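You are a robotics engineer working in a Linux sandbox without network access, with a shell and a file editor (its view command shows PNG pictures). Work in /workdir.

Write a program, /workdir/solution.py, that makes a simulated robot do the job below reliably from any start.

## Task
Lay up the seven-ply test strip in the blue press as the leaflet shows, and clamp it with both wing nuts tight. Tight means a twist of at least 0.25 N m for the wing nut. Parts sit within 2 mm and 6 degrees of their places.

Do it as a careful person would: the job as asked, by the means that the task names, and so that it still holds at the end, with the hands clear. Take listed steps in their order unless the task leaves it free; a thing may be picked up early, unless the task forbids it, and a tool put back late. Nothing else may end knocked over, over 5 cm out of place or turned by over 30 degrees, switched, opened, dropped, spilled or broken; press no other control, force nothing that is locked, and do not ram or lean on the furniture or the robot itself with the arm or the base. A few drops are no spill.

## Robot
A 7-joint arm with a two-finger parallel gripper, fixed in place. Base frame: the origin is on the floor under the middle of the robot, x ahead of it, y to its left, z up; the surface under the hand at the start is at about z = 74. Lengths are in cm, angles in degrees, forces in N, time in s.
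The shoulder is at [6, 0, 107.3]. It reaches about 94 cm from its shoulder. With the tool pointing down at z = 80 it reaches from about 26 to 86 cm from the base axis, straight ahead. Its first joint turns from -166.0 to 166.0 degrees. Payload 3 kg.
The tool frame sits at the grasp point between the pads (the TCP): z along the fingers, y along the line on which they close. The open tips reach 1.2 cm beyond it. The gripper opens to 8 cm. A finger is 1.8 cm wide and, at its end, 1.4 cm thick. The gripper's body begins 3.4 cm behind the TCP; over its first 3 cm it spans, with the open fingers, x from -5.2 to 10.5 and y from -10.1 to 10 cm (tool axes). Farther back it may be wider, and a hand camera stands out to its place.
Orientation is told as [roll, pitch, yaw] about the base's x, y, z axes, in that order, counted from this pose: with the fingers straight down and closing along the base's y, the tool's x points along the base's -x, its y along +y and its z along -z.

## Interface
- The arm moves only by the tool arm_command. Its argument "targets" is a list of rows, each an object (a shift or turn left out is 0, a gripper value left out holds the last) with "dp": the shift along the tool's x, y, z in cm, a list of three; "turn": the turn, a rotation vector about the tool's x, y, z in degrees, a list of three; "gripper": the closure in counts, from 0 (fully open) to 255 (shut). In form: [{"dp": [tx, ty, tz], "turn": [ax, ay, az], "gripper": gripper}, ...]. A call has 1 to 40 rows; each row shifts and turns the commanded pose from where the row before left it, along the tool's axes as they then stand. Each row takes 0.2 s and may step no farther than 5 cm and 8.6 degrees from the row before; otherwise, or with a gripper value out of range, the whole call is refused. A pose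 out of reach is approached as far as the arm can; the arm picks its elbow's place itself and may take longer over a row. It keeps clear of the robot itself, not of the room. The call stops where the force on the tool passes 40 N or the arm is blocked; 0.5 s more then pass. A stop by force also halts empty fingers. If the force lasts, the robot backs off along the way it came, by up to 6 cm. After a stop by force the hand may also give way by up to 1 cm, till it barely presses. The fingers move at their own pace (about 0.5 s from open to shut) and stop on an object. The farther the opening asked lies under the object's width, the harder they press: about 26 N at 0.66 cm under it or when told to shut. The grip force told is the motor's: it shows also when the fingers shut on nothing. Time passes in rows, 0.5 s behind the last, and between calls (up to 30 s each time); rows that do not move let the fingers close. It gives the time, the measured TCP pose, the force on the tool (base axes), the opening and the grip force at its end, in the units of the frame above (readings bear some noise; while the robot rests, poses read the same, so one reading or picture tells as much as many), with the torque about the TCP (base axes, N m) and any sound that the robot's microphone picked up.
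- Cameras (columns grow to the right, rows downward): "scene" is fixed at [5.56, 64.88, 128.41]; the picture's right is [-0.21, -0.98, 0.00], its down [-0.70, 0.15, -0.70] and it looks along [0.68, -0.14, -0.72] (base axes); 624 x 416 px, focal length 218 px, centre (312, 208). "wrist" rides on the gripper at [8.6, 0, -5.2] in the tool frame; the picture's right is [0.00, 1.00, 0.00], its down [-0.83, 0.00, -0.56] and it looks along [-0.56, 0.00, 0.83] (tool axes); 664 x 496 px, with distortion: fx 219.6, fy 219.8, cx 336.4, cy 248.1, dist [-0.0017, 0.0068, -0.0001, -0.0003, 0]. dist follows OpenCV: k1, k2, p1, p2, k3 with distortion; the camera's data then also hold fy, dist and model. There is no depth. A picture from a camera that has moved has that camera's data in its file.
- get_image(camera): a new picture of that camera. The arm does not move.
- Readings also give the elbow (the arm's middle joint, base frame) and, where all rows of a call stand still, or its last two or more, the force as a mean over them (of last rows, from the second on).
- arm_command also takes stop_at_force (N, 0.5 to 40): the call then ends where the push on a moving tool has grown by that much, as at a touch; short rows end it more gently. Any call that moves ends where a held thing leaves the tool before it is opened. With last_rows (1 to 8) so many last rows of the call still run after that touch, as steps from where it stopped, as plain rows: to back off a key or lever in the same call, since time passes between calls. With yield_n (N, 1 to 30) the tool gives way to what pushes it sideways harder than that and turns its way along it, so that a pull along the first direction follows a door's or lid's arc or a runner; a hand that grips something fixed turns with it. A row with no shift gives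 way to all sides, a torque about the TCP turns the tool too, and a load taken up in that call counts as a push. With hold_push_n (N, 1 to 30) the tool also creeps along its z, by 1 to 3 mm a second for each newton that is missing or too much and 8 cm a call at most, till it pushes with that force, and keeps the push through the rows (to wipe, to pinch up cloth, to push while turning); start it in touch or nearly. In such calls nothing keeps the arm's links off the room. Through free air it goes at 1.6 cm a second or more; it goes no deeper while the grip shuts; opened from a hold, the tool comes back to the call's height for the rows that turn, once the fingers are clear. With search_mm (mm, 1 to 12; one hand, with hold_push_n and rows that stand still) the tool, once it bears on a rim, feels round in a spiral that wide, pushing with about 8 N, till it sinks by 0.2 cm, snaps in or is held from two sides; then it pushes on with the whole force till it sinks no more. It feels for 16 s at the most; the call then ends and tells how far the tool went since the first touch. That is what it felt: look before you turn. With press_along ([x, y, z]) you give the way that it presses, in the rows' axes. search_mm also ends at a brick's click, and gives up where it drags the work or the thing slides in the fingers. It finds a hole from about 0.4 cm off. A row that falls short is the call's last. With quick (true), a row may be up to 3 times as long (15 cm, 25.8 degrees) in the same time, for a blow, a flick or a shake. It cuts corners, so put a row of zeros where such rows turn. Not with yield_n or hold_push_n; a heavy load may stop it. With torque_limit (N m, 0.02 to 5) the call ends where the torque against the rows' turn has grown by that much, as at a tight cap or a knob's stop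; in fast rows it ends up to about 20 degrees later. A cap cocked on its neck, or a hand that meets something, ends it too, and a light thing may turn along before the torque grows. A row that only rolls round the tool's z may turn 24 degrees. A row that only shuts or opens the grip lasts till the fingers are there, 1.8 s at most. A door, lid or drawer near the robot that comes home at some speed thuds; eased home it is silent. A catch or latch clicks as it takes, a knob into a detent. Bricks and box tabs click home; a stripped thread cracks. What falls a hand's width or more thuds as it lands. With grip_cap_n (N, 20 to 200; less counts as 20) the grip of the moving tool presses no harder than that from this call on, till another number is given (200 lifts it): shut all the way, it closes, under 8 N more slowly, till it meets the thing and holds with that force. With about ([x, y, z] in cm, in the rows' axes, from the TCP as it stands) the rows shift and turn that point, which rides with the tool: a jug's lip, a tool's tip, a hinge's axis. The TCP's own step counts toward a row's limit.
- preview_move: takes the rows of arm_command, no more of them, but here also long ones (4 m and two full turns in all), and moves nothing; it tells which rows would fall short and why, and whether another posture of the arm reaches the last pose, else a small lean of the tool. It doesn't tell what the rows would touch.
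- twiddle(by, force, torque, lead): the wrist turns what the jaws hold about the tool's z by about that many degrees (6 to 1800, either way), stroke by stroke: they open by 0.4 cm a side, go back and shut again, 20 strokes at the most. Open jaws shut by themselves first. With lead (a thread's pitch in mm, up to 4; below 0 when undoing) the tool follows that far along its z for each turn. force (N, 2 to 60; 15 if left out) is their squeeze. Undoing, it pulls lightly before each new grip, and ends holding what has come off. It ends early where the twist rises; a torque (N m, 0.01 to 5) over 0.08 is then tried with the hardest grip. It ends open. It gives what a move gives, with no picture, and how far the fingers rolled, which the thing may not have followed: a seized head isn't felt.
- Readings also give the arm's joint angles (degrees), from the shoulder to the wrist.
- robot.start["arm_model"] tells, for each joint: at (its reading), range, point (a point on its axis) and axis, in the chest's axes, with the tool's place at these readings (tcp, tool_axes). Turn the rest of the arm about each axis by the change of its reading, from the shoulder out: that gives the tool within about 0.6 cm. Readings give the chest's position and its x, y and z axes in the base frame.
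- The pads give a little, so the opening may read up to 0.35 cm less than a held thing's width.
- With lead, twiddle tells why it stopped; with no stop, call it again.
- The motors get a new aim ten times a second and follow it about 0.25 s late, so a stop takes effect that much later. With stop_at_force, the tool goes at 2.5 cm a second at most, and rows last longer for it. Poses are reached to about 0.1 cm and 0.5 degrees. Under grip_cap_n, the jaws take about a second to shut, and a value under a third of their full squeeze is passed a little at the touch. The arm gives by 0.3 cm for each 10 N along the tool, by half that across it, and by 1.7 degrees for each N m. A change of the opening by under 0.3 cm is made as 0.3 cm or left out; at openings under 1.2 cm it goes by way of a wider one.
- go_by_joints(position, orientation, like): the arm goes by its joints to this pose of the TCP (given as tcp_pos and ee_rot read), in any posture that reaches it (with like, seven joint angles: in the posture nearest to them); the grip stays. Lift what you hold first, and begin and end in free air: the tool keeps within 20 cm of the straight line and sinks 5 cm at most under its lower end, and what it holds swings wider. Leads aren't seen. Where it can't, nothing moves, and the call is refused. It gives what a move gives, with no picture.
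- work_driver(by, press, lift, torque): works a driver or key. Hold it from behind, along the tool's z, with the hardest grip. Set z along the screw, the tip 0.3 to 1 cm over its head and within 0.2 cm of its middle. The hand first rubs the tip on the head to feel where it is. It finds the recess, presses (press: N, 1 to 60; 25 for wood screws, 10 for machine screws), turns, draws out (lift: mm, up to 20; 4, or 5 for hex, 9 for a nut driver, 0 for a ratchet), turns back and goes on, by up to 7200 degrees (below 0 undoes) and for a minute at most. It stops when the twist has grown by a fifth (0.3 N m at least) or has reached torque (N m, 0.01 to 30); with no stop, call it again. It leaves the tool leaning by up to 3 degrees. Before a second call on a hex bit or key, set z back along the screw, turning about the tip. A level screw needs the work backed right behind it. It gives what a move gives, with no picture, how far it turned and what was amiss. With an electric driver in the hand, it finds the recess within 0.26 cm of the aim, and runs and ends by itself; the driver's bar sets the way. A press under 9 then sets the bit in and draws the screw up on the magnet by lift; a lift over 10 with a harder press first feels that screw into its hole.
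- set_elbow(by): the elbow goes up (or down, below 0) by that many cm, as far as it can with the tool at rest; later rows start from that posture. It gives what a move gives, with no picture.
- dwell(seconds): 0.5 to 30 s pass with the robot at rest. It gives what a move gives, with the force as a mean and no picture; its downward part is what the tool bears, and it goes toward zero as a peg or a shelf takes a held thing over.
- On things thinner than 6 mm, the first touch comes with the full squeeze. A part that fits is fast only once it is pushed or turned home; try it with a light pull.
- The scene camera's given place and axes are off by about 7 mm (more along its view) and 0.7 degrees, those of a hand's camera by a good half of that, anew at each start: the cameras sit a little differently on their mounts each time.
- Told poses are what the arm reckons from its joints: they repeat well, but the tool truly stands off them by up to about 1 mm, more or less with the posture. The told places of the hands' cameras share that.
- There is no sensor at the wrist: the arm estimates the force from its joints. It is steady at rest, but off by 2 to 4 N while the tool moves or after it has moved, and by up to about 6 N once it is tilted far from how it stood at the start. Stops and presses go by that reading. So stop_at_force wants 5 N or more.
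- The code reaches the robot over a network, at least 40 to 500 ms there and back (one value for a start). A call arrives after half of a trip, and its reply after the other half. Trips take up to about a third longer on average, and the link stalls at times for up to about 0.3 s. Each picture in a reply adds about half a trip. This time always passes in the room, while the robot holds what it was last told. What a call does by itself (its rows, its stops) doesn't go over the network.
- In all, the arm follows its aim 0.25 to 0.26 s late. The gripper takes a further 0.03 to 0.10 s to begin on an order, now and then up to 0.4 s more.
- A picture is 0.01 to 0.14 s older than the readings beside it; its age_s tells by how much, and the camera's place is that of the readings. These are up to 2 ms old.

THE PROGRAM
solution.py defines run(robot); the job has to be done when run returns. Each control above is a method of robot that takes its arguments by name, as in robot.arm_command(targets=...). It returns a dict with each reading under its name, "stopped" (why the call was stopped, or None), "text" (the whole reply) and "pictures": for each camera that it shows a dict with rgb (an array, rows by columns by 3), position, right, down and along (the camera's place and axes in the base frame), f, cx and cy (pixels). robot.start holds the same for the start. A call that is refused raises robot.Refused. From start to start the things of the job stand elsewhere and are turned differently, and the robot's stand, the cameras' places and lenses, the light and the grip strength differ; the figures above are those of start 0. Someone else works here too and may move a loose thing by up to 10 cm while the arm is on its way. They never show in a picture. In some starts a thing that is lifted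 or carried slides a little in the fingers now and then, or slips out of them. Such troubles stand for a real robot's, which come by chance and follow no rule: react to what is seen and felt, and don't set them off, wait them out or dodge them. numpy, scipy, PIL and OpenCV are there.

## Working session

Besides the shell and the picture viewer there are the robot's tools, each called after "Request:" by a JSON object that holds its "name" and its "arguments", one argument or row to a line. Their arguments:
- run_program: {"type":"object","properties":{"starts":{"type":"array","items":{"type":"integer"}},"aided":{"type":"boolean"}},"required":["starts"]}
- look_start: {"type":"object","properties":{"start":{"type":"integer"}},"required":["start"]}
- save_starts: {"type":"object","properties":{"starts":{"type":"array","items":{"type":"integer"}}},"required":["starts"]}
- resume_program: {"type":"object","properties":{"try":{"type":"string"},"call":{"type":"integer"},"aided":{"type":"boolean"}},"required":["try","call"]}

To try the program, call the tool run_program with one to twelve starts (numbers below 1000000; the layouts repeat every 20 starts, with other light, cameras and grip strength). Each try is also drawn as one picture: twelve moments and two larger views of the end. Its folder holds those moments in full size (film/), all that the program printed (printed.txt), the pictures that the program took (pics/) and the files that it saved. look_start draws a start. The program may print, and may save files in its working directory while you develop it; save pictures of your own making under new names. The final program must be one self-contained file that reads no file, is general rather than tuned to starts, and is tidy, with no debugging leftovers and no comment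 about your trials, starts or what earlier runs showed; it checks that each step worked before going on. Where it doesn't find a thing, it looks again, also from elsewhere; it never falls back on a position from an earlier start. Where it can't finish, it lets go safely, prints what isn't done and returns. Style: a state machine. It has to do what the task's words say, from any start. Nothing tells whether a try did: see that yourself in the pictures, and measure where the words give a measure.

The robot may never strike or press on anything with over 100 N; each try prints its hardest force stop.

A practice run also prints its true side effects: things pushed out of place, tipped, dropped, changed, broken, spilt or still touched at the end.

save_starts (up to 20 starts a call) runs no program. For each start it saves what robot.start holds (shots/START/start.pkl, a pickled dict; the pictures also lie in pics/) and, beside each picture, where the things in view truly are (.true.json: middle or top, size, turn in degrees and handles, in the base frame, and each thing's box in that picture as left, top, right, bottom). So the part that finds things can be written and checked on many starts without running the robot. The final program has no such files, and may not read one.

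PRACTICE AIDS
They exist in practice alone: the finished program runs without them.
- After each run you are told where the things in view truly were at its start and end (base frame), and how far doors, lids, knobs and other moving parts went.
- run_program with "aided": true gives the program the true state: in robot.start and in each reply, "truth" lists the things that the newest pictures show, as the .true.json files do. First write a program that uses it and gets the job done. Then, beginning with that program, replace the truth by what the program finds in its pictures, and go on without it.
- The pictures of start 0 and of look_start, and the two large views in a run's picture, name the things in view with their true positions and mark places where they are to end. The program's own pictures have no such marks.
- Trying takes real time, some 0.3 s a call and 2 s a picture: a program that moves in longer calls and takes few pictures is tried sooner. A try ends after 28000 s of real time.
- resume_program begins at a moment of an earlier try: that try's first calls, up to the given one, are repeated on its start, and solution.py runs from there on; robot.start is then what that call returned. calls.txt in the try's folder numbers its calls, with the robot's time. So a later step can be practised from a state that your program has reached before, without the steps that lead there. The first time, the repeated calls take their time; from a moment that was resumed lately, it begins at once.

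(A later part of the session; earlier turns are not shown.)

View /workdir/v/m.png

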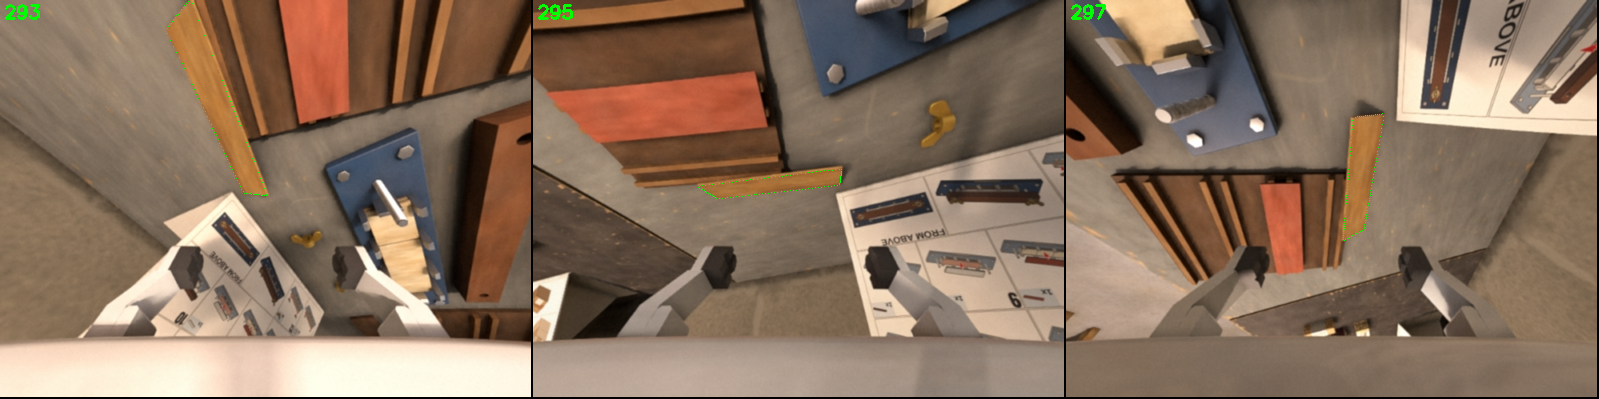

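```bash
cd /workdir && wc -l src/*.py && cat src/e_plan.py
```

```text
  158 src/a_head.py
  383 src/b_vision.py
  224 src/c_arm.py
  155 src/d_bench.py
  249 src/e_plan.py
  635 src/f_job.py
   71 src/z_debug.py
 1875 total

# ---------------------------------------------------------------- planning grips and ways

Step = namedtuple('Step', 'name kind x base')
# hold: the tool's pose in the part's frame.  width: what the shut fingers should then span.
Grip = namedtuple('Grip', 'hold opening width')
LEANS = (0, -8, 8, -16, 16, -24, 24, -32, 32, 40, 48)


def recipe():
    """The leaflet's steps: each part's place along the press and the height that it rests on."""
    steps, base = [], 0.0
    for ply, kind in enumerate((FACE, BAND, CORE, BAND, CORE, BAND, FACE, PLATE, BEAM, WASHER, NUT), 1):
        places = {BAND: (7.06, 0.06, -7.06), WASHER: (STUD_X, -STUD_X), NUT: (STUD_X, -STUD_X)}.get(kind, (0.0,))
        for number, x in enumerate(places, 1):
            name = kind.name + (' %d' % number) * (len(places) > 1) + (' of ply %d' % ply) * (ply <= 7)
            steps.append(Step(name, kind, x, base))
        base += kind.size[2]
    return steps


# Where along its length a part may be held, best first: the heavy ones would pivot if held far from their middle.
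OFFSETS = {BAND: (0, 0.8, -0.8, 1.6, -1.6, 2.4, -2.4), WASHER: (0,), PLATE: (-1.5, 0, 1.3, -2.8, 2.8),
           BEAM: (-4.6, -3, -5.6, -1.5, 0, 1.5, 3, 5)}
OFFSETS[FACE] = OFFSETS[CORE] = (-1.5, 0, 1.3, 5.6, 6.6, -5.6, 7.6, -7.6, 3.5, -3.5, 9.2, -9.2)


def edge_grips(part):
    """Ways to take a flat part by its edges, each with its cost."""
    kind = part.kind
    length, width, thickness = kind.size
    depths = {PLATE: (0.85, 0.6, 0.38), BEAM: (1.9, 1.1)}.get(kind, thickness + np.array([0.55, 0.2, -0.08]))
    ways = [(0, yaw, width) for yaw in range(0, 360, 20 if kind is WASHER else 180)]
    ways += [(2, yaw, length) for yaw in (90, 270) if kind is BAND]
    for (cost, yaw, span), pitch, roll in product(ways, LEANS[:-1], (0, -3, 3, -6, 6, -12, 12)):
        lean = tool_turn(roll, pitch)
        reach = tip_depth(lean) - span / 2 * abs(np.tan(np.radians(roll)))
        for (rank, offset), (shallow, depth), spare in product(enumerate(OFFSETS[kind]), enumerate(depths), (1.4, 0.7)):
            if span + spare <= 8 and (span == width or abs(offset) < 2) and not (roll and depth < 0.35):
                yield (cost + 0.5 * rank + 1.2 * shallow + (spare < 1) + 0.1 * abs(pitch) + roll ** 2 / 11,
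                       Grip(turn(z=yaw) @ shift(offset, 0, reach - depth) @ lean, span + spare, span))


def nut_grips(nut):
    """Ways to take a wing nut: by its wing tips, by its hub or by one wing."""
    if tilt(nut.pose) < 20:
        for (cost, yaw, width), flip, pitch in product(((0, 90, NUT_SPAN), (1, 0, 2 * HUB_RADIUS)), (0, 180), LEANS[:7]):
            yield cost + 0.1 * abs(pitch), Grip(shift(z=1.6) @ tool_turn(0, pitch, yaw + flip), width + 1.4, width)
        return
    ways = [(0.0, (0, 0, 1.7), (1, 0, 0), NUT_SPAN, (0, 10, -10, 20, -20)),
            (0.5, (0, 0, 0.75), (0, 0, 1), 1.4, (0, 12, -12, 24, -24))]
    ways += [(1.0, (side * 1.8, 0, 1.45), (0.67 * side, 0, -0.74), 1.4, (0, 10, -10)) for side in (1, -1)]
    hub, *wings = solids(NUT)
    skin = np.vstack([hub] + [np.linspace(wing, np.roll(wing, 2, 0), 8).reshape(-1, 3) for wing in wings])
    for cost, centre, closing, width, skews in ways:
        x, y, z = apply(nut.pose, centre)
        for skew, flip, pitch, extra, spare in product(skews, (90, 270), LEANS, (0, 0.4), (1.5, 0.9)):
            lean = tool_turn(0, pitch, heading(nut.pose[:3, :3] @ closing) + flip + skew)
            tool = shift(x, y, max(z - 0.87 + extra, TABLE + 0.08) + tip_depth(lean)) @ lean
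            hold = inv(nut.pose) @ tool
            along, across, depth = apply(inv(hold), skin).T
            between = across[(abs(along) < 1.05) & (depth < 1.3)]
            if len(between) > 8:
                span, middle = np.ptp(between), (between.min() + between.max()) / 2
                yield (cost + 0.1 * abs(skew) + 0.02 * abs(pitch) + 3 * extra + (spare < 1) + 2 * max(span - width - 0.3, 0),
                       Grip(hold @ shift(0, middle), span + spare, (span + width) / 2))


def letting_go(kind, goal, held):
    """The tool's pose for opening: the part just over its goal, the fingertips clear of what it rests on."""
    tool = goal @ inv(held)
    sole = apply(goal, np.vstack(solids(kind)))[:, 2].min()
    return shift(z=0.1 + max(0.0, sole - tool[2, 3] + tip_depth(tool, kind.size[1]))) @ tool


class Planner:
    """Chooses grips, places to put things down and ways that keep the hand clear."""

    def __init__(self, arm, bench):
        self.arm, self.bench = arm, bench

    def seat(self, step):
        """The pose in which the step's part is to end."""
        return self.bench.press.pose @ shift(step.x, 0, step.base + (0 if step.kind is NUT else step.kind.size[2]))

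    def easiest(self, goals, part, grip, favourite=None):
        """The goal at which the hand has room and the arm is most at ease; None if there is none."""
        obstacles, options = self.bench.obstacles(part), []
        favourite = self.arm.joints[6] if favourite is None else favourite
        for goal in goals:
            tool = letting_go(part.kind, goal, inv(grip.hold))
            room = obstacles.room(tool, grip.width + 1.0, 0.45)
            joints = self.arm.posture(tool, obstacles) if room > 0.12 else None
            if joints is not None:
                options.append(((abs(joints[6] - favourite) + abs(joints[4])) / 400 - min(room, 0.3), goal))
        return min(options, key=lambda option: option[0])[1] if options else None

    def seating(self, part, step, grip):
        """The pose in the press to which the part can be brought with this grip; else None."""
        fingers, closing = grip.hold[:3, 2], grip.hold[:3, 1]
        if part.kind is not step.kind or abs(closing[2]) > 0.13 or part.kind is NUT and fingers[2] > -0.985:
            return None
        flips = range(0, 360, 30 if part.kind in (WASHER, NUT) else 180)
        return self.easiest([self.seat(step) @ turn(z=flip) for flip in flips], part, grip,
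                            -185 if part.kind is NUT else None)

    @staticmethod
    def resting(nut, grip):
        """How a nut so held can be set on the bench: upright enough to stand, else flat on its hub, else as it is."""
        axis = np.cross(grip.hold[:3, 2], (0, 0, -1))
        poses = [turn(*(slant * axis / (norm(axis) + 1e-9))) for slant in range(0, 23, 2)]
        poses += [turn(x=np.copysign(90, -grip.hold[1, 2])), shift(*-nut.pose[:3, 3]) @ nut.pose]
        for pose in poses:
            pose = shift(z=TABLE - apply(pose, np.vstack(solids(NUT)))[:, 2].min()) @ pose
            if Obstacles().grip_room(pose @ grip.hold, grip.opening, grip.width) > 0.12:
                break
        return pose

    def racking(self, part, grip):
        """A pose for a flat part on a vacant place of its rack; None if there is none."""
        others, kind = self.bench.obstacles(part), part.kind
        homes = [shift(z=kind.size[2] - home.kind.size[2]) @ home.pose for home in self.bench.homes
                 if home.kind.size[:2] == kind.size[:2] and (home.pose[2, 3] > TABLE + 1.5 or kind is BEAM)]
        homes = [home for home in homes if others.gap(apply(shift(z=0.25) @ home, solids(kind)[0])) > 0.05]
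        flips = range(0, 360, 30 if kind is WASHER else 180)
        return self.easiest([home @ turn(z=flip) for home, flip in product(homes, flips)], part, grip)

    def parking(self, part, grip, skip=0):
        """A pose aside for the part; a nut goes on the bare bench, if it must lie then so that it can be stood up."""
        if part.kind is not NUT:
            return self.racking(part, grip)
        pose, obstacles = self.resting(part, grip), self.bench.obstacles(part)
        righting = [other for cost, other in nut_grips(Thing(NUT, pose))
                    if tilt(pose) > 30 and cost < 1 and other.hold[2, 2] < -0.5]

        def rightable(goal):
            return any(obstacles.grip_room(goal @ hold, opening, width) > 0.3
                       and self.arm.posture(goal @ hold, obstacles) is not None for hold, opening, width in righting)

        for fussy, (x, y, _) in product((True, False), self.bench.free_places(part)[skip:]):
            goals = [shift(x, y) @ turn(z=yaw) @ pose for yaw in range(0, 360, 20)]
            goal = self.easiest(filter(rightable, goals) if fussy else goals, part, grip, -45)
            if goal is not None:
                return goal
        return None

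    def sequel(self, part, step, grip):
        """The cost of what follows a grip: nothing if the part can go straight to its seat."""
        if self.seating(part, step, grip) is not None:
            return 0
        slant = tilt(self.resting(part, grip)) if part.kind is NUT else 90
        return 5 + slant / 6 if slant < 30 else 11 + max(slant - 95, 0) / 5

    def best_grip(self, part, step, spoilt=(), least=np.inf):
        """The cheapest grip that has room and is unlike those that failed, or None, and its cost."""
        obstacles, best = self.bench.obstacles(part), None
        floor = 5 * (part.kind is not step.kind or part.kind is NUT and tilt(part.pose) > 20)
        for cost, grip in sorted((nut_grips if part.kind is NUT else edge_grips)(part), key=lambda option: option[0]):
            if cost + floor >= least:
                break
            tool = part.pose @ grip.hold
            room = obstacles.grip_room(tool, grip.opening, grip.width)
            cost += 6 * max(0.5 - room, 0) + 40 * max(0.05 - room, 0)
            cost += 2 * sum(not differs(tool, other, 0.7, 7) for other in spoilt)
            joints = self.arm.posture(tool, obstacles) if room > -0.15 and cost + floor < least else None
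            if joints is not None:
                cost += abs(joints[6] + 45) / 600
                cost += self.sequel(part, step, grip) if cost + floor < least else np.inf
                if cost < least:
                    best, least = grip, cost
        log('grip', part.kind.name, round(least, 2), best and (twist_of(part.pose @ best.hold @ DOWN), best.opening))  #D
        return best, least

    def pressing(self, part, slide):
        """A pose in which a fingertip's corner can bear on a flat part all through a slide; None if there is none."""
        obstacles, options, way = self.bench.obstacles(part), [], slide / norm(slide)
        extent = min(np.array(part.kind.size[:2]) / 2 / (abs(way @ part.pose[:3, :2]) + 1e-9))
        sole = part.middle + slide - (0, 0, part.kind.size[2])
        aheads = [ahead for ahead in np.arange(0, extent - 1, 2.2) if obstacles.gap(sole[None] + (ahead + 1.8) * way) < 0.35]
        for ahead, roll, pitch, yaw in product(aheads, (-8, 8), (-8, 8, -18, 18, -28, 28, -36, 36), range(0, 360, 30)):
            lean = tool_turn(roll, pitch, yaw)
            corners = apply(lean, lattice((-0.9, 0.9), (-1.4, 1.4), [1.2]))
            tool = shift(*(part.middle + ahead * way - corners[corners[:, 2].argmin()])) @ lean
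            poses = [shift(*(share * slide)) @ tool for share in (0, 0.5, 1)]
            room = min(obstacles.room(pose, 0.0, 0.3) for pose in poses)
            if room > 0.3 and all(self.arm.posture(pose, obstacles) is not None for pose in poses):
                wrist = abs(self.arm.solve(tool)[6] + 45)
                options.append((ahead / 12 + abs(pitch) / 40 - min(room, 1.0) + wrist / 400, tool))
        return min(options, key=lambda option: option[0])[1] if options else None

    def sliding(self, part, step, least):
        """The best slide after which a flat part that lies far off or hemmed in can be taken at less cost; else None."""
        if part.kind is NUT or tilt(part.pose) > 3 or self.bench.in_press(part):
            return None
        obstacles, pose = self.bench.obstacles(part), part.pose
        sole = apply(shift(z=0.15 - part.kind.size[2]) @ pose, outline(part.kind)[0] * (1, 1, 0))
        best, on_rack = None, sole[:, 2].min() > TABLE + 0.6
        for distance, way in product((1.2, 2.5, 4.5, 6.5, 8.5), circle(4 if on_rack else 12)):
            slide = pose[:3, :3] @ way * distance
            if (on_rack and abs(way[1]) * distance > 1.3
                    or min(obstacles.gap(sole + share * slide) for share in (0.3, 0.6, 1)) < 0.03):
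                continue
            part.pose = shift(*slide) @ pose
            grip, cost = self.best_grip(part, step, least=least - distance / 2)
            part.pose = pose
            if grip and self.pressing(part, slide) is not None:
                best, least = slide, cost + distance / 2
        return best

    def route(self, start, goal, obstacles, load, depth=4):
        """Postures between which the arm can go by its joints without touching anything; None if none are found."""
        arm = self.arm

        def room(joints):
            tool = arm.forward(joints)[0]
            return min(obstacles.room(tool, arm.opening), obstacles.gap(apply(tool, load)),
                       obstacles.gap(arm.forearm(joints), FOREARM - 1))

        count = int(abs(goal - start).max() / 6 + abs(goal - start)[0] / 2) + 2
        path = np.linspace(start, goal, count)
        places = np.array([arm.forward(joints)[0][:3, 3] for joints in path])
        lowest = places[[0, -1], 2].min()
        needed = min(1.2, min(room(start), room(goal)) - 0.15)
        sag, bow = lowest - places[:, 2].min(), norm(places[count // 2] - places[[0, -1]].mean(0))
        if sag < 3 and bow < 17 and all(room(joints) > needed for joints in path[1:-1]):
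            return [goal]
        halfway = (start + goal) / 2
        middle = arm.forward(halfway)[0]
        outward = middle[:2, 3] - arm.shoulder[:2]
        for inward, up in ((0, 0), (0, 3), (-5, 2), (5, 2), (10, 3), (16, 5), (24, 8)) if depth else ():
            via = hover(shift(*(-inward * outward / norm(outward))) @ middle, max(lowest, CRUISE) + up)
            joints = arm.solve(via, halfway)
            if joints is not None and room(joints) > 3.5:
                first = self.route(start, joints, obstacles, load, depth - 1)
                second = first and self.route(joints, goal, obstacles, load, depth - 1)
                return second and first + second
        return None

    def way(self, goal, obstacles, load):
        """A route from where the arm is, if need be one that begins and ends with a rise; None if there is none."""
        arm = self.arm
        route = self.route(arm.joints, goal, obstacles, load)
        for lift in (4, 9, 16):
            ends = [arm.solve(shift(z=lift) @ arm.forward(joints)[0], joints) for joints in (arm.joints, goal)]
            if not route and all(end is not None for end in ends):
                high = self.route(*ends, obstacles, load)
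                route = high and ends[:1] + high + [goal]
        return route
```

```bash
cd /workdir && cat dv.py && cat t5.py && cat lg.sh && cat build.py && cat ed.py
```

```text
import glob,json,pickle,sys,time,numpy as np,cv2
np.set_printoptions(precision=2,suppress=True,linewidth=170)
for _f in sorted(glob.glob('/workdir/src/[a-y]_*.py')): exec(compile(open(_f).read(),_f,'exec'))
log=print; STOP=STOP2=False
def shot(path):
    c=json.load(open(path+'.json')); c['rgb']=cv2.imread(path+'.png')[:,:,::-1].copy(); return c
def oldview(eye,path,op=8.0):
    c=shot(path); T=shift(*c['position']); T[:3,:3]=np.array([c['right'],c['down'],c['along']]).T
    M=shift(8.63,0,-5.13); a=np.radians(34.2); M[:3,:3]=np.array([[0,1,0],[-np.cos(a),0,-np.sin(a)],[-np.sin(a),0,np.cos(a)]]).T
    return View(eye,c,T@inv(M),op)
def grid(ims,cols,name='v/m.png'):
    h=max(i.shape[0] for i in ims);w=max(i.shape[1] for i in ims)
    ims=[np.pad(i,((0,h-i.shape[0]+2),(0,w-i.shape[1]+2),(0,0))) for i in ims]
    while len(ims)%cols: ims.append(ims[0]*0)
    cv2.imwrite(name,np.vstack([np.hstack(ims[k:k+cols]) for k in range(0,len(ims),cols)]))
def draw(v,things,sc=1,crop=None,mask=True):
    im=v.rgb[:,:,::-1]*((0.6+0.4*v.clear[...,None]) if mask else 1); im=cv2.resize(np.clip(im,0,255).astype(np.uint8),None,fx=sc,fy=sc,interpolation=cv2.INTER_CUBIC)
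    for t in things:
        if t.kind is NUT:
            for s in solids(NUT):
                cv2.polylines(im,[cv2.convexHull(np.round(((v.project(apply(t.pose,s))+.5)*sc-.5)*16).astype(np.int32))],True,(0,255,0),1,cv2.LINE_AA,4)
            continue
        P=outline(t.kind)[0] if t.kind is not LEAFLET else np.c_[np.linspace(-21,21,40),np.zeros((40,2))]
        for p in (v.project(apply(t.pose,P))+.5)*sc-.5:
            if abs(p).max()<5000: cv2.circle(im,(int(round(p[0])),int(round(p[1]))),0 if sc<2 else 1,(0,255,0),-1)
    if crop is not None: im=im[int(crop[1]*sc):int(crop[3]*sc),int(crop[0]*sc):int(crop[2]*sc)]
    return im
import re,io
class Run:
    def __init__(s,name):
        s.dir=glob.glob('/workdir/runs/'+name)[0]; L=open(s.dir+'/log.txt').read().split('\n')
        V=[l.split(None,2)[1:] for l in L if l.startswith('   view')]; F=sorted(glob.glob(s.dir+'/pics/*wrist.png'))
        F=F[len(F)-len(V):]
        s.meta={int(v[0]):(f[:-4],np.vstack([np.reshape(json.loads(v[1].rsplit(' ',1)[0]),(3,4)),[0,0,0,1]]),float(v[1].rsplit(' ',1)[1])) for v,f in zip(V,F)}
        s.S=pickle.load(open(s.dir+'/states.pkl','rb')); s.eye=s.state(10**9)[1]['eye']
    def state(s,n,name=None):
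        class U(pickle.Unpickler):
            def persistent_load(self,k): return globals()[k]
        return U(io.BytesIO([x for x in s.S if x[0]<=n and name in (None,x[1])][-1][3])).load()
    def job(s,n,name=None):
        d,a,nm=s.state(n,name)
        class R: start=pickle.load(open('/workdir/shots/0/start.pkl','rb')); Refused=KeyError
        j=Job(R); j.__dict__.update(d); j.arm.__dict__.update(a); j.planner.bench=j.bench; j.arm.eye=s.eye; return j
    def view(s,n):
        f,T,op=s.meta[n]; T[:3,:3]=Rotation.from_matrix(T[:3,:3]).as_matrix(); return View(s.eye,shot(f),T,op)
    def show(s,ns,things=(),cols=3,sc=1,crop=None):
        ims=[]
        for n in ns:
            im=draw(s.view(n),things,sc,crop,False).copy(); cv2.putText(im,str(n),(4,18),0,.6,(0,255,0),2); ims.append(im)
        grid(ims,cols)
def pan(v,F,w,h,res=.04,gain=1.5,tick=1):
    gx,gy=np.meshgrid(np.arange(-w/2,w/2,res),np.arange(-h/2,h/2,res)); im=v.sample(v.rgb,v.project(apply(F,np.dstack([gx,gy,gx*0]))),cv2.INTER_CUBIC)
    im=np.clip(im*gain,0,255).astype(np.uint8)[:,:,::-1].copy()
    for x in range(-int(w/2),int(w/2)+1):
        for y in range(-int(h/2),int(h/2)+1):
            if x%tick==0 and y%tick==0: cv2.circle(im,(int(round((x+w/2)/res)),int(round((y+h/2)/res))),2 if x==0 or y==0 else 1,(0,255,0) if x%5==0 and y%5==0 else (0,0,255),-1)
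    return im
from dv import *
import time,dv
dv.log=lambda *a:0
for nm in ('029_start116','022_start4','029_start109'):
    r=Run(nm)
    for n in [s[0] for s in r.S if s[1]=='drag'][:1]:
        j=r.job(n,'choose')
        for k in range(4):
            t=time.time(); st=j.choose().__name__; print(nm,n,st, j.part.kind.name, j.part.middle, j.slide, round(time.time()-t), j.grip and twist_of(j.grip.hold@DOWN))
            if st!='drag': break
            j.part.pose=shift(*(.85*j.slide))@j.part.pose; j.setbacks+=1
#!/bin/bash
# lg.sh RUN PATTERN BEFORE AFTER [nth] : compact log round the nth match
f=runs/$1/log.txt; n=$(grep -n -E "$2" $f | sed -n "${5:-1}p" | cut -d: -f1)
grep -vn '^   view' $f | awk -F: -v a=$((n-$3)) -v b=$((n+$4)) '$1>=a && $1<=b' | cut -d: -f2- | sed -E 's/ T=\[[^]]*\]//; s/joints allow.*//; s/mean force.*//; s/STOP stopped in (row [0-9]+).*/STOP \1/; s/np.float64//g' | grep -v ' pic$' | cut -c1-${W:-175}
"""build.py dev [RUNDIR CALL [extra.py]] | final"""
import sys,glob,pickle,base64,zlib,re
core=''.join(open(f).read() for f in sorted(glob.glob('/workdir/src/[a-y]_*.py')))
if sys.argv[1]=='final':
    out=''.join(l for l in core.splitlines(True) if not l.rstrip().endswith('#D'))
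else:
    out=core+open('/workdir/src/z_debug.py').read()
    if len(sys.argv)>3:
        r=glob.glob('/workdir/runs/'+sys.argv[2]+'*')[0]; n=int(sys.argv[3])
        S=pickle.load(open(glob.glob(r+'/**/states.pkl',recursive=True)[0],'rb')); s=[x for x in S if x[0]==n][-1 if len(sys.argv)>4 else 0]; print(r,s[:3])
        st=pickle.load(open('/workdir/shots/0/start.pkl','rb'))
        out+='_RESUME=(%d,%r,%r)\n'%(n,base64.b64encode(zlib.compress(s[3])),{k:st[k] for k in ('arm_model','chest position')})
        if len(sys.argv)>4: out+=open(sys.argv[4]).read()+'\n_EXTRA=extra\n'
open('/workdir/solution.py','w').write(out); compile(out,'s','exec')
A='/workdir/src/a_head.py'; B='/workdir/src/b_vision.py'; C='/workdir/src/c_arm.py'; D='/workdir/src/d_bench.py'; E='/workdir/src/e_plan.py'; J='/workdir/src/f_job.py'; Z='/workdir/src/z_debug.py'
def sub(f,a,b,n=1):
    s=open(f).read(); assert s.count(a)>=1,(f,a); open(f,'w').write(s.replace(a,b) if n==0 else s.replace(a,b,n))
def between(f,a,b,new):
    s=open(f).read(); i=s.index(a); j=s.index(b,i+1); open(f,'w').write(s[:i]+new+s[j:])
```

```bash
cd /workdir && cat src/f_job.py | sed -n 1,330p
```

```text
# ---------------------------------------------------------------- the job

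SETBACKS, STROKES, AWKWARD = 14, 70, 20
ENTRY, TWIST = 0.4, 0.55
# Fingers that stand FORK apart meet a nut's wings at CONTACT degrees from their line.
FORK, CONTACT, PLAY = 3.2, 32, 33


class Job:
    """The state machine: each state is a method that returns the next one."""

    def __init__(self, robot):
        self.robot, self.arm = robot, Arm(robot)
        self.bench = Bench(self.arm.shoulder)
        self.planner = Planner(self.arm, self.bench)
        self.steps, self.views = recipe(), []
        self.part = self.grip = self.goal = self.slide = None
        self.holding = self.refuted = False
        self.leads, self.spoilt = [], []
        self.setbacks = self.refusals = self.firm = self.strokes = 0
        self.nut = None

    def run(self, state=None):
        state = state or self.survey
        while state:
            self.mark(state)  #D
            try:
                state = state()
            except (Trouble, self.robot.Refused) as trouble:
                log('TROUBLE', trouble)  #D
                self.setbacks += 1
                if state in (self.give_up, self.finish):
                    return
                state = self.recover if self.setbacks <= SETBACKS else self.give_up

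    @property
    def step(self):
        return self.steps[min(len(self.bench.laid), len(self.steps) - 1)]

    @property
    def held(self):
        """The held part's pose in the tool frame."""
        return inv(self.grip.hold)

    @property
    def cruise(self):
        """The height at which the tool travels; the long beam may dip, so it is carried higher."""
        return CRUISE + 4 * (self.holding and self.part.kind is BEAM)

    @property
    def butting(self):
        """The way in which the step's crossband is slid home."""
        return np.sign(self.step.x) * self.bench.press.pose[:3, 0]

    # -- getting about

    def reach(self, target):
        """Go to a pose through free air; tells whether there was a way."""
        goal = None if target is None else self.arm.solve(target)
        load = apply(self.held, np.vstack(solids(self.part.kind))) if self.holding else np.zeros((1, 3))
        obstacles = self.bench.obstacles(self.part if self.holding else None)
        way = goal is not None and self.planner.way(goal, obstacles, load)
        for joints in way or ():
            self.arm.swing(joints)
        return bool(way)

    def travel(self, target):
        if not self.reach(target):
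            raise Trouble('there is no clear way')

    def rise(self):
        arm, height = self.arm, self.cruise
        if arm.aim[2, 3] < height - 0.5:
            high = arm.over(arm.aim, height)
            arm.move(hover(arm.aim, min(arm.aim[2, 3] + 1.2, height)),
                     hover(arm.aim, height) if high is None else high, step=2.2)

    def look_from(self, target):
        """A picture from this pose; none where the arm cannot go."""
        arm, obstacles = self.arm, self.bench.obstacles()
        joints = arm.solve(target)
        clear = (joints is not None and obstacles.room(target, 8) > 1.5
                 and obstacles.gap(arm.forearm(joints), FOREARM) > 0.5)
        return [arm.look()] if clear and self.reach(target) else []

    def look_round(self, place, height):
        """Pictures of a place from several sides, leaning where it is far, near or hemmed in."""
        arm, views = self.arm, []
        azimuth = heading(place - arm.shoulder)
        for yaw in np.array((-80, 0, 80) if arm.joints[6] > -45 else (80, 0, -80)) + (0, 30, -30)[self.setbacks % 3]:
            for inward, lean in ((0, 0), (4, 10), (-6, -10), (9, 20), (-12, -15), (15, 25)):
                spot = shift(*place[:2], TABLE + height) @ turn(z=azimuth) @ shift(-inward) @ turn(y=-lean)
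                seen = self.look_from(spot @ tool_turn(yaw=yaw))
                views += seen
                if seen:
                    break
        return views

    # -- states: finding out where things are

    def survey(self):
        """Sweep the bench from above until the press is found."""
        arm, bench = self.arm, self.bench
        arm.open_to(8)
        sweep = (-35, -6, 23, 52, 80)
        for azimuths in (sweep[::-1] if arm.joints[0] > 23 else sweep, (105, 60, 15, -30, -60, -90)):
            for azimuth in azimuths:
                self.views += self.look_from(arm.polar(azimuth, 55, TABLE + 29) @ tool_turn(pitch=18))
            arm.eye.balance(self.views)
            found = bench.spot(self.views, [PRESS])
            if found:
                bench.press = press = found[0]
                if press.pose[:2, 1] @ (press.pose[:2, 3] - arm.shoulder[:2]) > 0:
                    press.pose = press.pose @ turn(z=180)
                bench.leaflet = spot_leaflet(self.views, press)
                bench.note(bench.spot(self.views, (FACE, CORE, BAND, PLATE, BEAM)))
                return self.calibrate
        raise Trouble('the press is not in sight')

    def calibrate(self):
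        """Look at the press from all round, to learn both its place and the camera's true seat."""
        bench, press, close = self.bench, self.bench.press, []
        for x, y, height, pitch, yaw in ((-9, 0, 12, 0, 180), (7, 0, 17, 0, 180), (-9, -2, 19, 12, -90), (9, -2, 19, 12, -90),
                                         (0, 4, 13, -25, -90), (9, 0, 12, 0, 0), (-7, 0, 17, 0, 0)):
            close += self.look_from(press.pose @ shift(x, y, height) @ tool_turn(0, pitch, yaw))
        marks = [press] + bench.waiting
        for thing in marks:
            thing.pose = level(thing.pose, TABLE + thing.kind.top)
        refine(marks, self.views + close, ON_BENCH, calibrate=True)
        log('seat', twist_of(self.arm.eye.seat), 'press', twist_of(press.pose), press.dbg)  #D
        bench.waiting = [thing for thing in bench.waiting if thing.confirmed]
        refine([press], close, ON_BENCH, (3, 2, 2))
        log('press', twist_of(press.pose), press.dbg)  #D
        if press.score < 0.5:
            raise Trouble('the press cannot be measured')
        press.pose = level(press.pose, TABLE + PRESS.top)
        self.views += close
        bench.leaflet = spot_leaflet(self.views, press) or bench.leaflet
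        log('leaflet', bench.leaflet and (twist_of(inv(press.pose) @ bench.leaflet.pose), bench.leaflet.dbg))  #D
        return self.sound_bed

    def probe(self, tools):
        """Bring the shut fingers over the handiest of these poses in the press; gives that pose."""
        arm, obstacles = self.arm, self.bench.obstacles()
        ways = [(abs(joints[6] - arm.joints[6]), tool) for tool in tools for joints in [arm.posture(tool, obstacles)]
                if joints is not None and obstacles.gap(apply(tool, BODY)) > 0.4]
        if not ways:
            raise Trouble('the press is out of reach')
        tool = min(ways, key=lambda way: way[0])[1]
        self.travel(arm.over(tool))
        if arm.opening > 0.1:
            arm.open_to(0)
        arm.move(hover(tool, self.bench.press.pose[2, 3] + GUIDE_TOP + 3.2))
        return tool

    def sound(self, x, height):
        """Touch what lies in the press; tells by how much it stands over this height."""
        arm = self.arm
        tool = self.probe([self.bench.press.pose @ shift(x, 0, height + 1.2) @ tool_turn(yaw=yaw) for yaw in (0, 180)])
        if arm.glide(shift(z=0.7) @ tool, step=0.4, stop_at_force=9):
            arm.glide(shift(z=-0.8) @ tool, step=0.06, stop_at_force=7)
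        error = arm.tool[2, 3] - tool[2, 3]
        log('sound', round(error, 2))  #D
        self.rise()
        return error

    def sound_bed(self):
        """Touch the empty press bed to learn its height."""
        error = self.sound(0, 0)
        if abs(error) > 0.4:
            raise Trouble('the press bed is not where it was seen')
        self.bench.press.pose = shift(z=error) @ self.bench.press.pose
        return self.gauge

    def gauge(self):
        """Touch the guides from between them, across the press and along it, to learn where its middle is."""
        arm, press = self.arm, self.bench.press
        for axis, place, play in ((1, (GUIDES_X[0], 0), 1.32), (0, (0, GUIDE_Y), 1.9)):
            tool = self.probe([press.pose @ turn(z=flip) @ shift(*place, 2.6) @ DOWN for flip in (0, 180)])
            way, touches = press.pose[:3, axis], []
            arm.lower(tool, 9)
            for side in (way, -way):
                arm.move(shift(*(side * (play - 0.6))) @ tool)
                arm.glide(shift(*(side * (play + 0.6))) @ tool, step=0.06, stop_at_force=7)
                touches.append((arm.tool - tool)[:3, 3] @ way)
            arm.move(tool)
            self.rise()
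            log('gauge', axis, np.mean(touches).round(3), (np.ptp(touches) / 2).round(3))  #D
            if abs(np.ptp(touches) / 2 - play) < 0.12:
                press.pose = shift(*(np.mean(touches) * way)) @ press.pose
        return self.take_stock

    def scan(self, fallen):
        """Look from more places while any part is missing."""
        arm, bench = self.arm, self.bench
        middle = heading(bench.press.pose[:3, 3] - arm.shoulder)
        for azimuth, radius in ((32, 70), (48, 62), (-32, 70), (0, 62), (20, 38), (-20, 38), (65, 55), (-50, 55)):
            if bench.missing():
                place = arm.polar(middle + azimuth, radius, TABLE + 23)
                views = self.look_from(place @ tool_turn(pitch=12))
                if fallen:
                    views += self.look_from(place @ tool_turn(yaw=90))
                bench.note(bench.spot(views, bench.missing(), fallen=fallen))
                self.views += views

    def take_stock(self):
        bench = self.bench
        bench.note(bench.spot(self.views, bench.missing()))
        self.scan(fallen=False)
        bench.note(filter(bench.bears_washer, bench.spot(self.views, [BOARD])))
        bench.furnish()
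        log('stock', [(t.kind.name[:5], t.middle.round(1).tolist()) for t in bench.waiting])  #D
        return self.choose

    def search(self):
        """Look round the places where something went amiss, then all over, until no part is missing."""
        bench = self.bench
        self.arm.open_to(8)
        for place in self.leads:
            views = self.look_round(place, 18)
            near = [thing for thing in bench.waiting if thing.kind is not BOARD and norm(thing.middle - place) < 16]
            doubtful = [thing for thing in near if not remeasure(thing, views, ON_BENCH).confirmed]
            bench.waiting = [thing for thing in bench.waiting if thing not in doubtful]
            if bench.missing():
                bench.note(bench.spot(views, bench.missing(), place, fallen=True))
            bench.waiting += [thing for thing in doubtful if thing is not self.part and thing.kind in bench.missing()]
            if not bench.missing():
                break
        self.leads = []
        if self.step.kind in bench.missing():
            self.scan(fallen=True)
        return self.choose

    # -- states: taking a part

    def agenda(self):
        """The parts to deal with next: what fell into the press, nuts that the beam would hem in, the step's own."""
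        bench, kind = self.bench, self.step.kind
        parts = [thing for thing in bench.waiting if thing.astray and bench.in_press(thing)]
        if parts:
            return sorted(parts, key=lambda thing: -thing.middle[2])
        if kind is BEAM:
            parts = [thing for thing in bench.waiting if thing.kind is NUT and bench.from_studs(thing.middle) < 13
                      and not thing.shifted]
        return parts + sorted((thing for thing in bench.waiting if thing.kind is kind),
                              key=lambda thing: (not thing.astray, tilt(thing.pose) > 20, norm(thing.middle[:2])))

    def choose(self):
        """Pick the part to take next, and a grip for it."""
        if len(self.bench.laid) == len(self.steps):
            return self.tighten
        if self.setbacks > SETBACKS:
            return self.give_up
        if self.step.kind is NUT and STOP: return None  #D
        for self.part in self.agenda():
            if self.seated() and self.part.kind in (BEAM, WASHER, NUT):
                return self.tick_off
            if self.seated() and not self.refuted:
                return self.inspect
            if self.part.kind is NUT and not self.part.examined:
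                return self.examine
            self.grip, cost = self.planner.best_grip(self.part, self.step, self.spoilt)
            self.slide = self.planner.sliding(self.part, self.step, cost) if cost > AWKWARD + self.setbacks else None
            if self.slide is not None:
                return self.drag
            if self.grip:
                return self.approach
        raise Trouble('no %s can be taken' % self.step.kind.name)

    def drag(self):
        """Bear on the part with the shut fingers and slide it toward where it can be taken."""
        arm, part = self.arm, self.part
        tool = self.planner.pressing(part, self.slide)
        self.travel(arm.over(tool))
        arm.open_to(8)
        planned = part.pose
        self.locate([arm.look()], ON_BENCH, (8, 6, 4, 3, 2, 2))
        if differs(planned, part.pose, 0.5, 4):
            return self.choose
        arm.open_to(0)
        arm.move(shift(z=1.0) @ tool)
        arm.glide(shift(z=-0.5) @ tool, step=0.1, stop_at_force=7)
        arm.glide(shift(*self.slide) @ arm.aim, step=0.3, hold_push_n=8, press_along=(-arm.aim[2, :3]).tolist())
        self.leads = [part.middle + self.slide]
        self.bench.waiting.remove(part)
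        self.setbacks += 1
        self.rise()
        return self.search

    def examine(self):
        """Find out from close by how a nut lies."""
        self.arm.open_to(8)
        nut = fit_nut(self.look_round(self.part.middle, 12.5), self.part.middle)
        log('nut', twist_of(nut.pose), 'tilt', tilt(nut.pose), nut.middle, nut.score)  #D
        if not nut.confirmed:
            raise Trouble('the nut is not where it was')
        self.part.pose, self.part.examined = nut.pose, True
        return self.choose

    def approach(self):
        """Go over the part, and measure it from there and from closer by."""
        arm, part, planned = self.arm, self.part, self.part.pose
        self.travel(arm.over(part.pose @ self.grip.hold))
        arm.open_to(self.grip.opening)
        views = [arm.look()]
        self.locate(views, ON_BENCH * (1, 1, 5, 3, 3, 1), (8, 6, 4, 3, 2, 2))
        if differs(planned, part.pose, 0.8, 8):
            return self.choose
        arm.move(shift(z=3.5) @ part.pose @ self.grip.hold)
        self.locate(views + [arm.look()], ANYHOW, (5, 3, 2, 2))
        return self.grasp

    def locate(self, views, freedom, reaches):
        """Correct the part's pose from the pictures; one that lies nearly flat is taken to lie flat."""
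        part = self.part
        seen = remeasure(part, views, (0.15, 0.15, 0.15, 1, 1, 1) if part.kind is NUT else freedom, reaches)
        log('locate', twist_of(seen.pose), seen.score, getattr(seen, 'dbg', ''))  #D
        if not seen.confirmed and not (part.astray and seen.score > 0.5):
            raise Trouble('the %s is not where it was' % part.kind.name)
        part.pose = seen.pose
        if tilt(part.pose) < (8 if part.kind is NUT else 2):
            height, thickness = part.pose[2, 3], part.kind.size[2] * (part.kind is not NUT)
            usual = TABLE + thickness, self.bench.press.pose[2, 3] + self.step.base + thickness
            likeliest = usual[self.bench.in_press(part)]
            part.pose = level(part.pose, likeliest if abs(height - likeliest) < 0.2 else height)

    def grasp(self):
        arm, part = self.arm, self.part
        target = part.pose @ self.grip.hold
```

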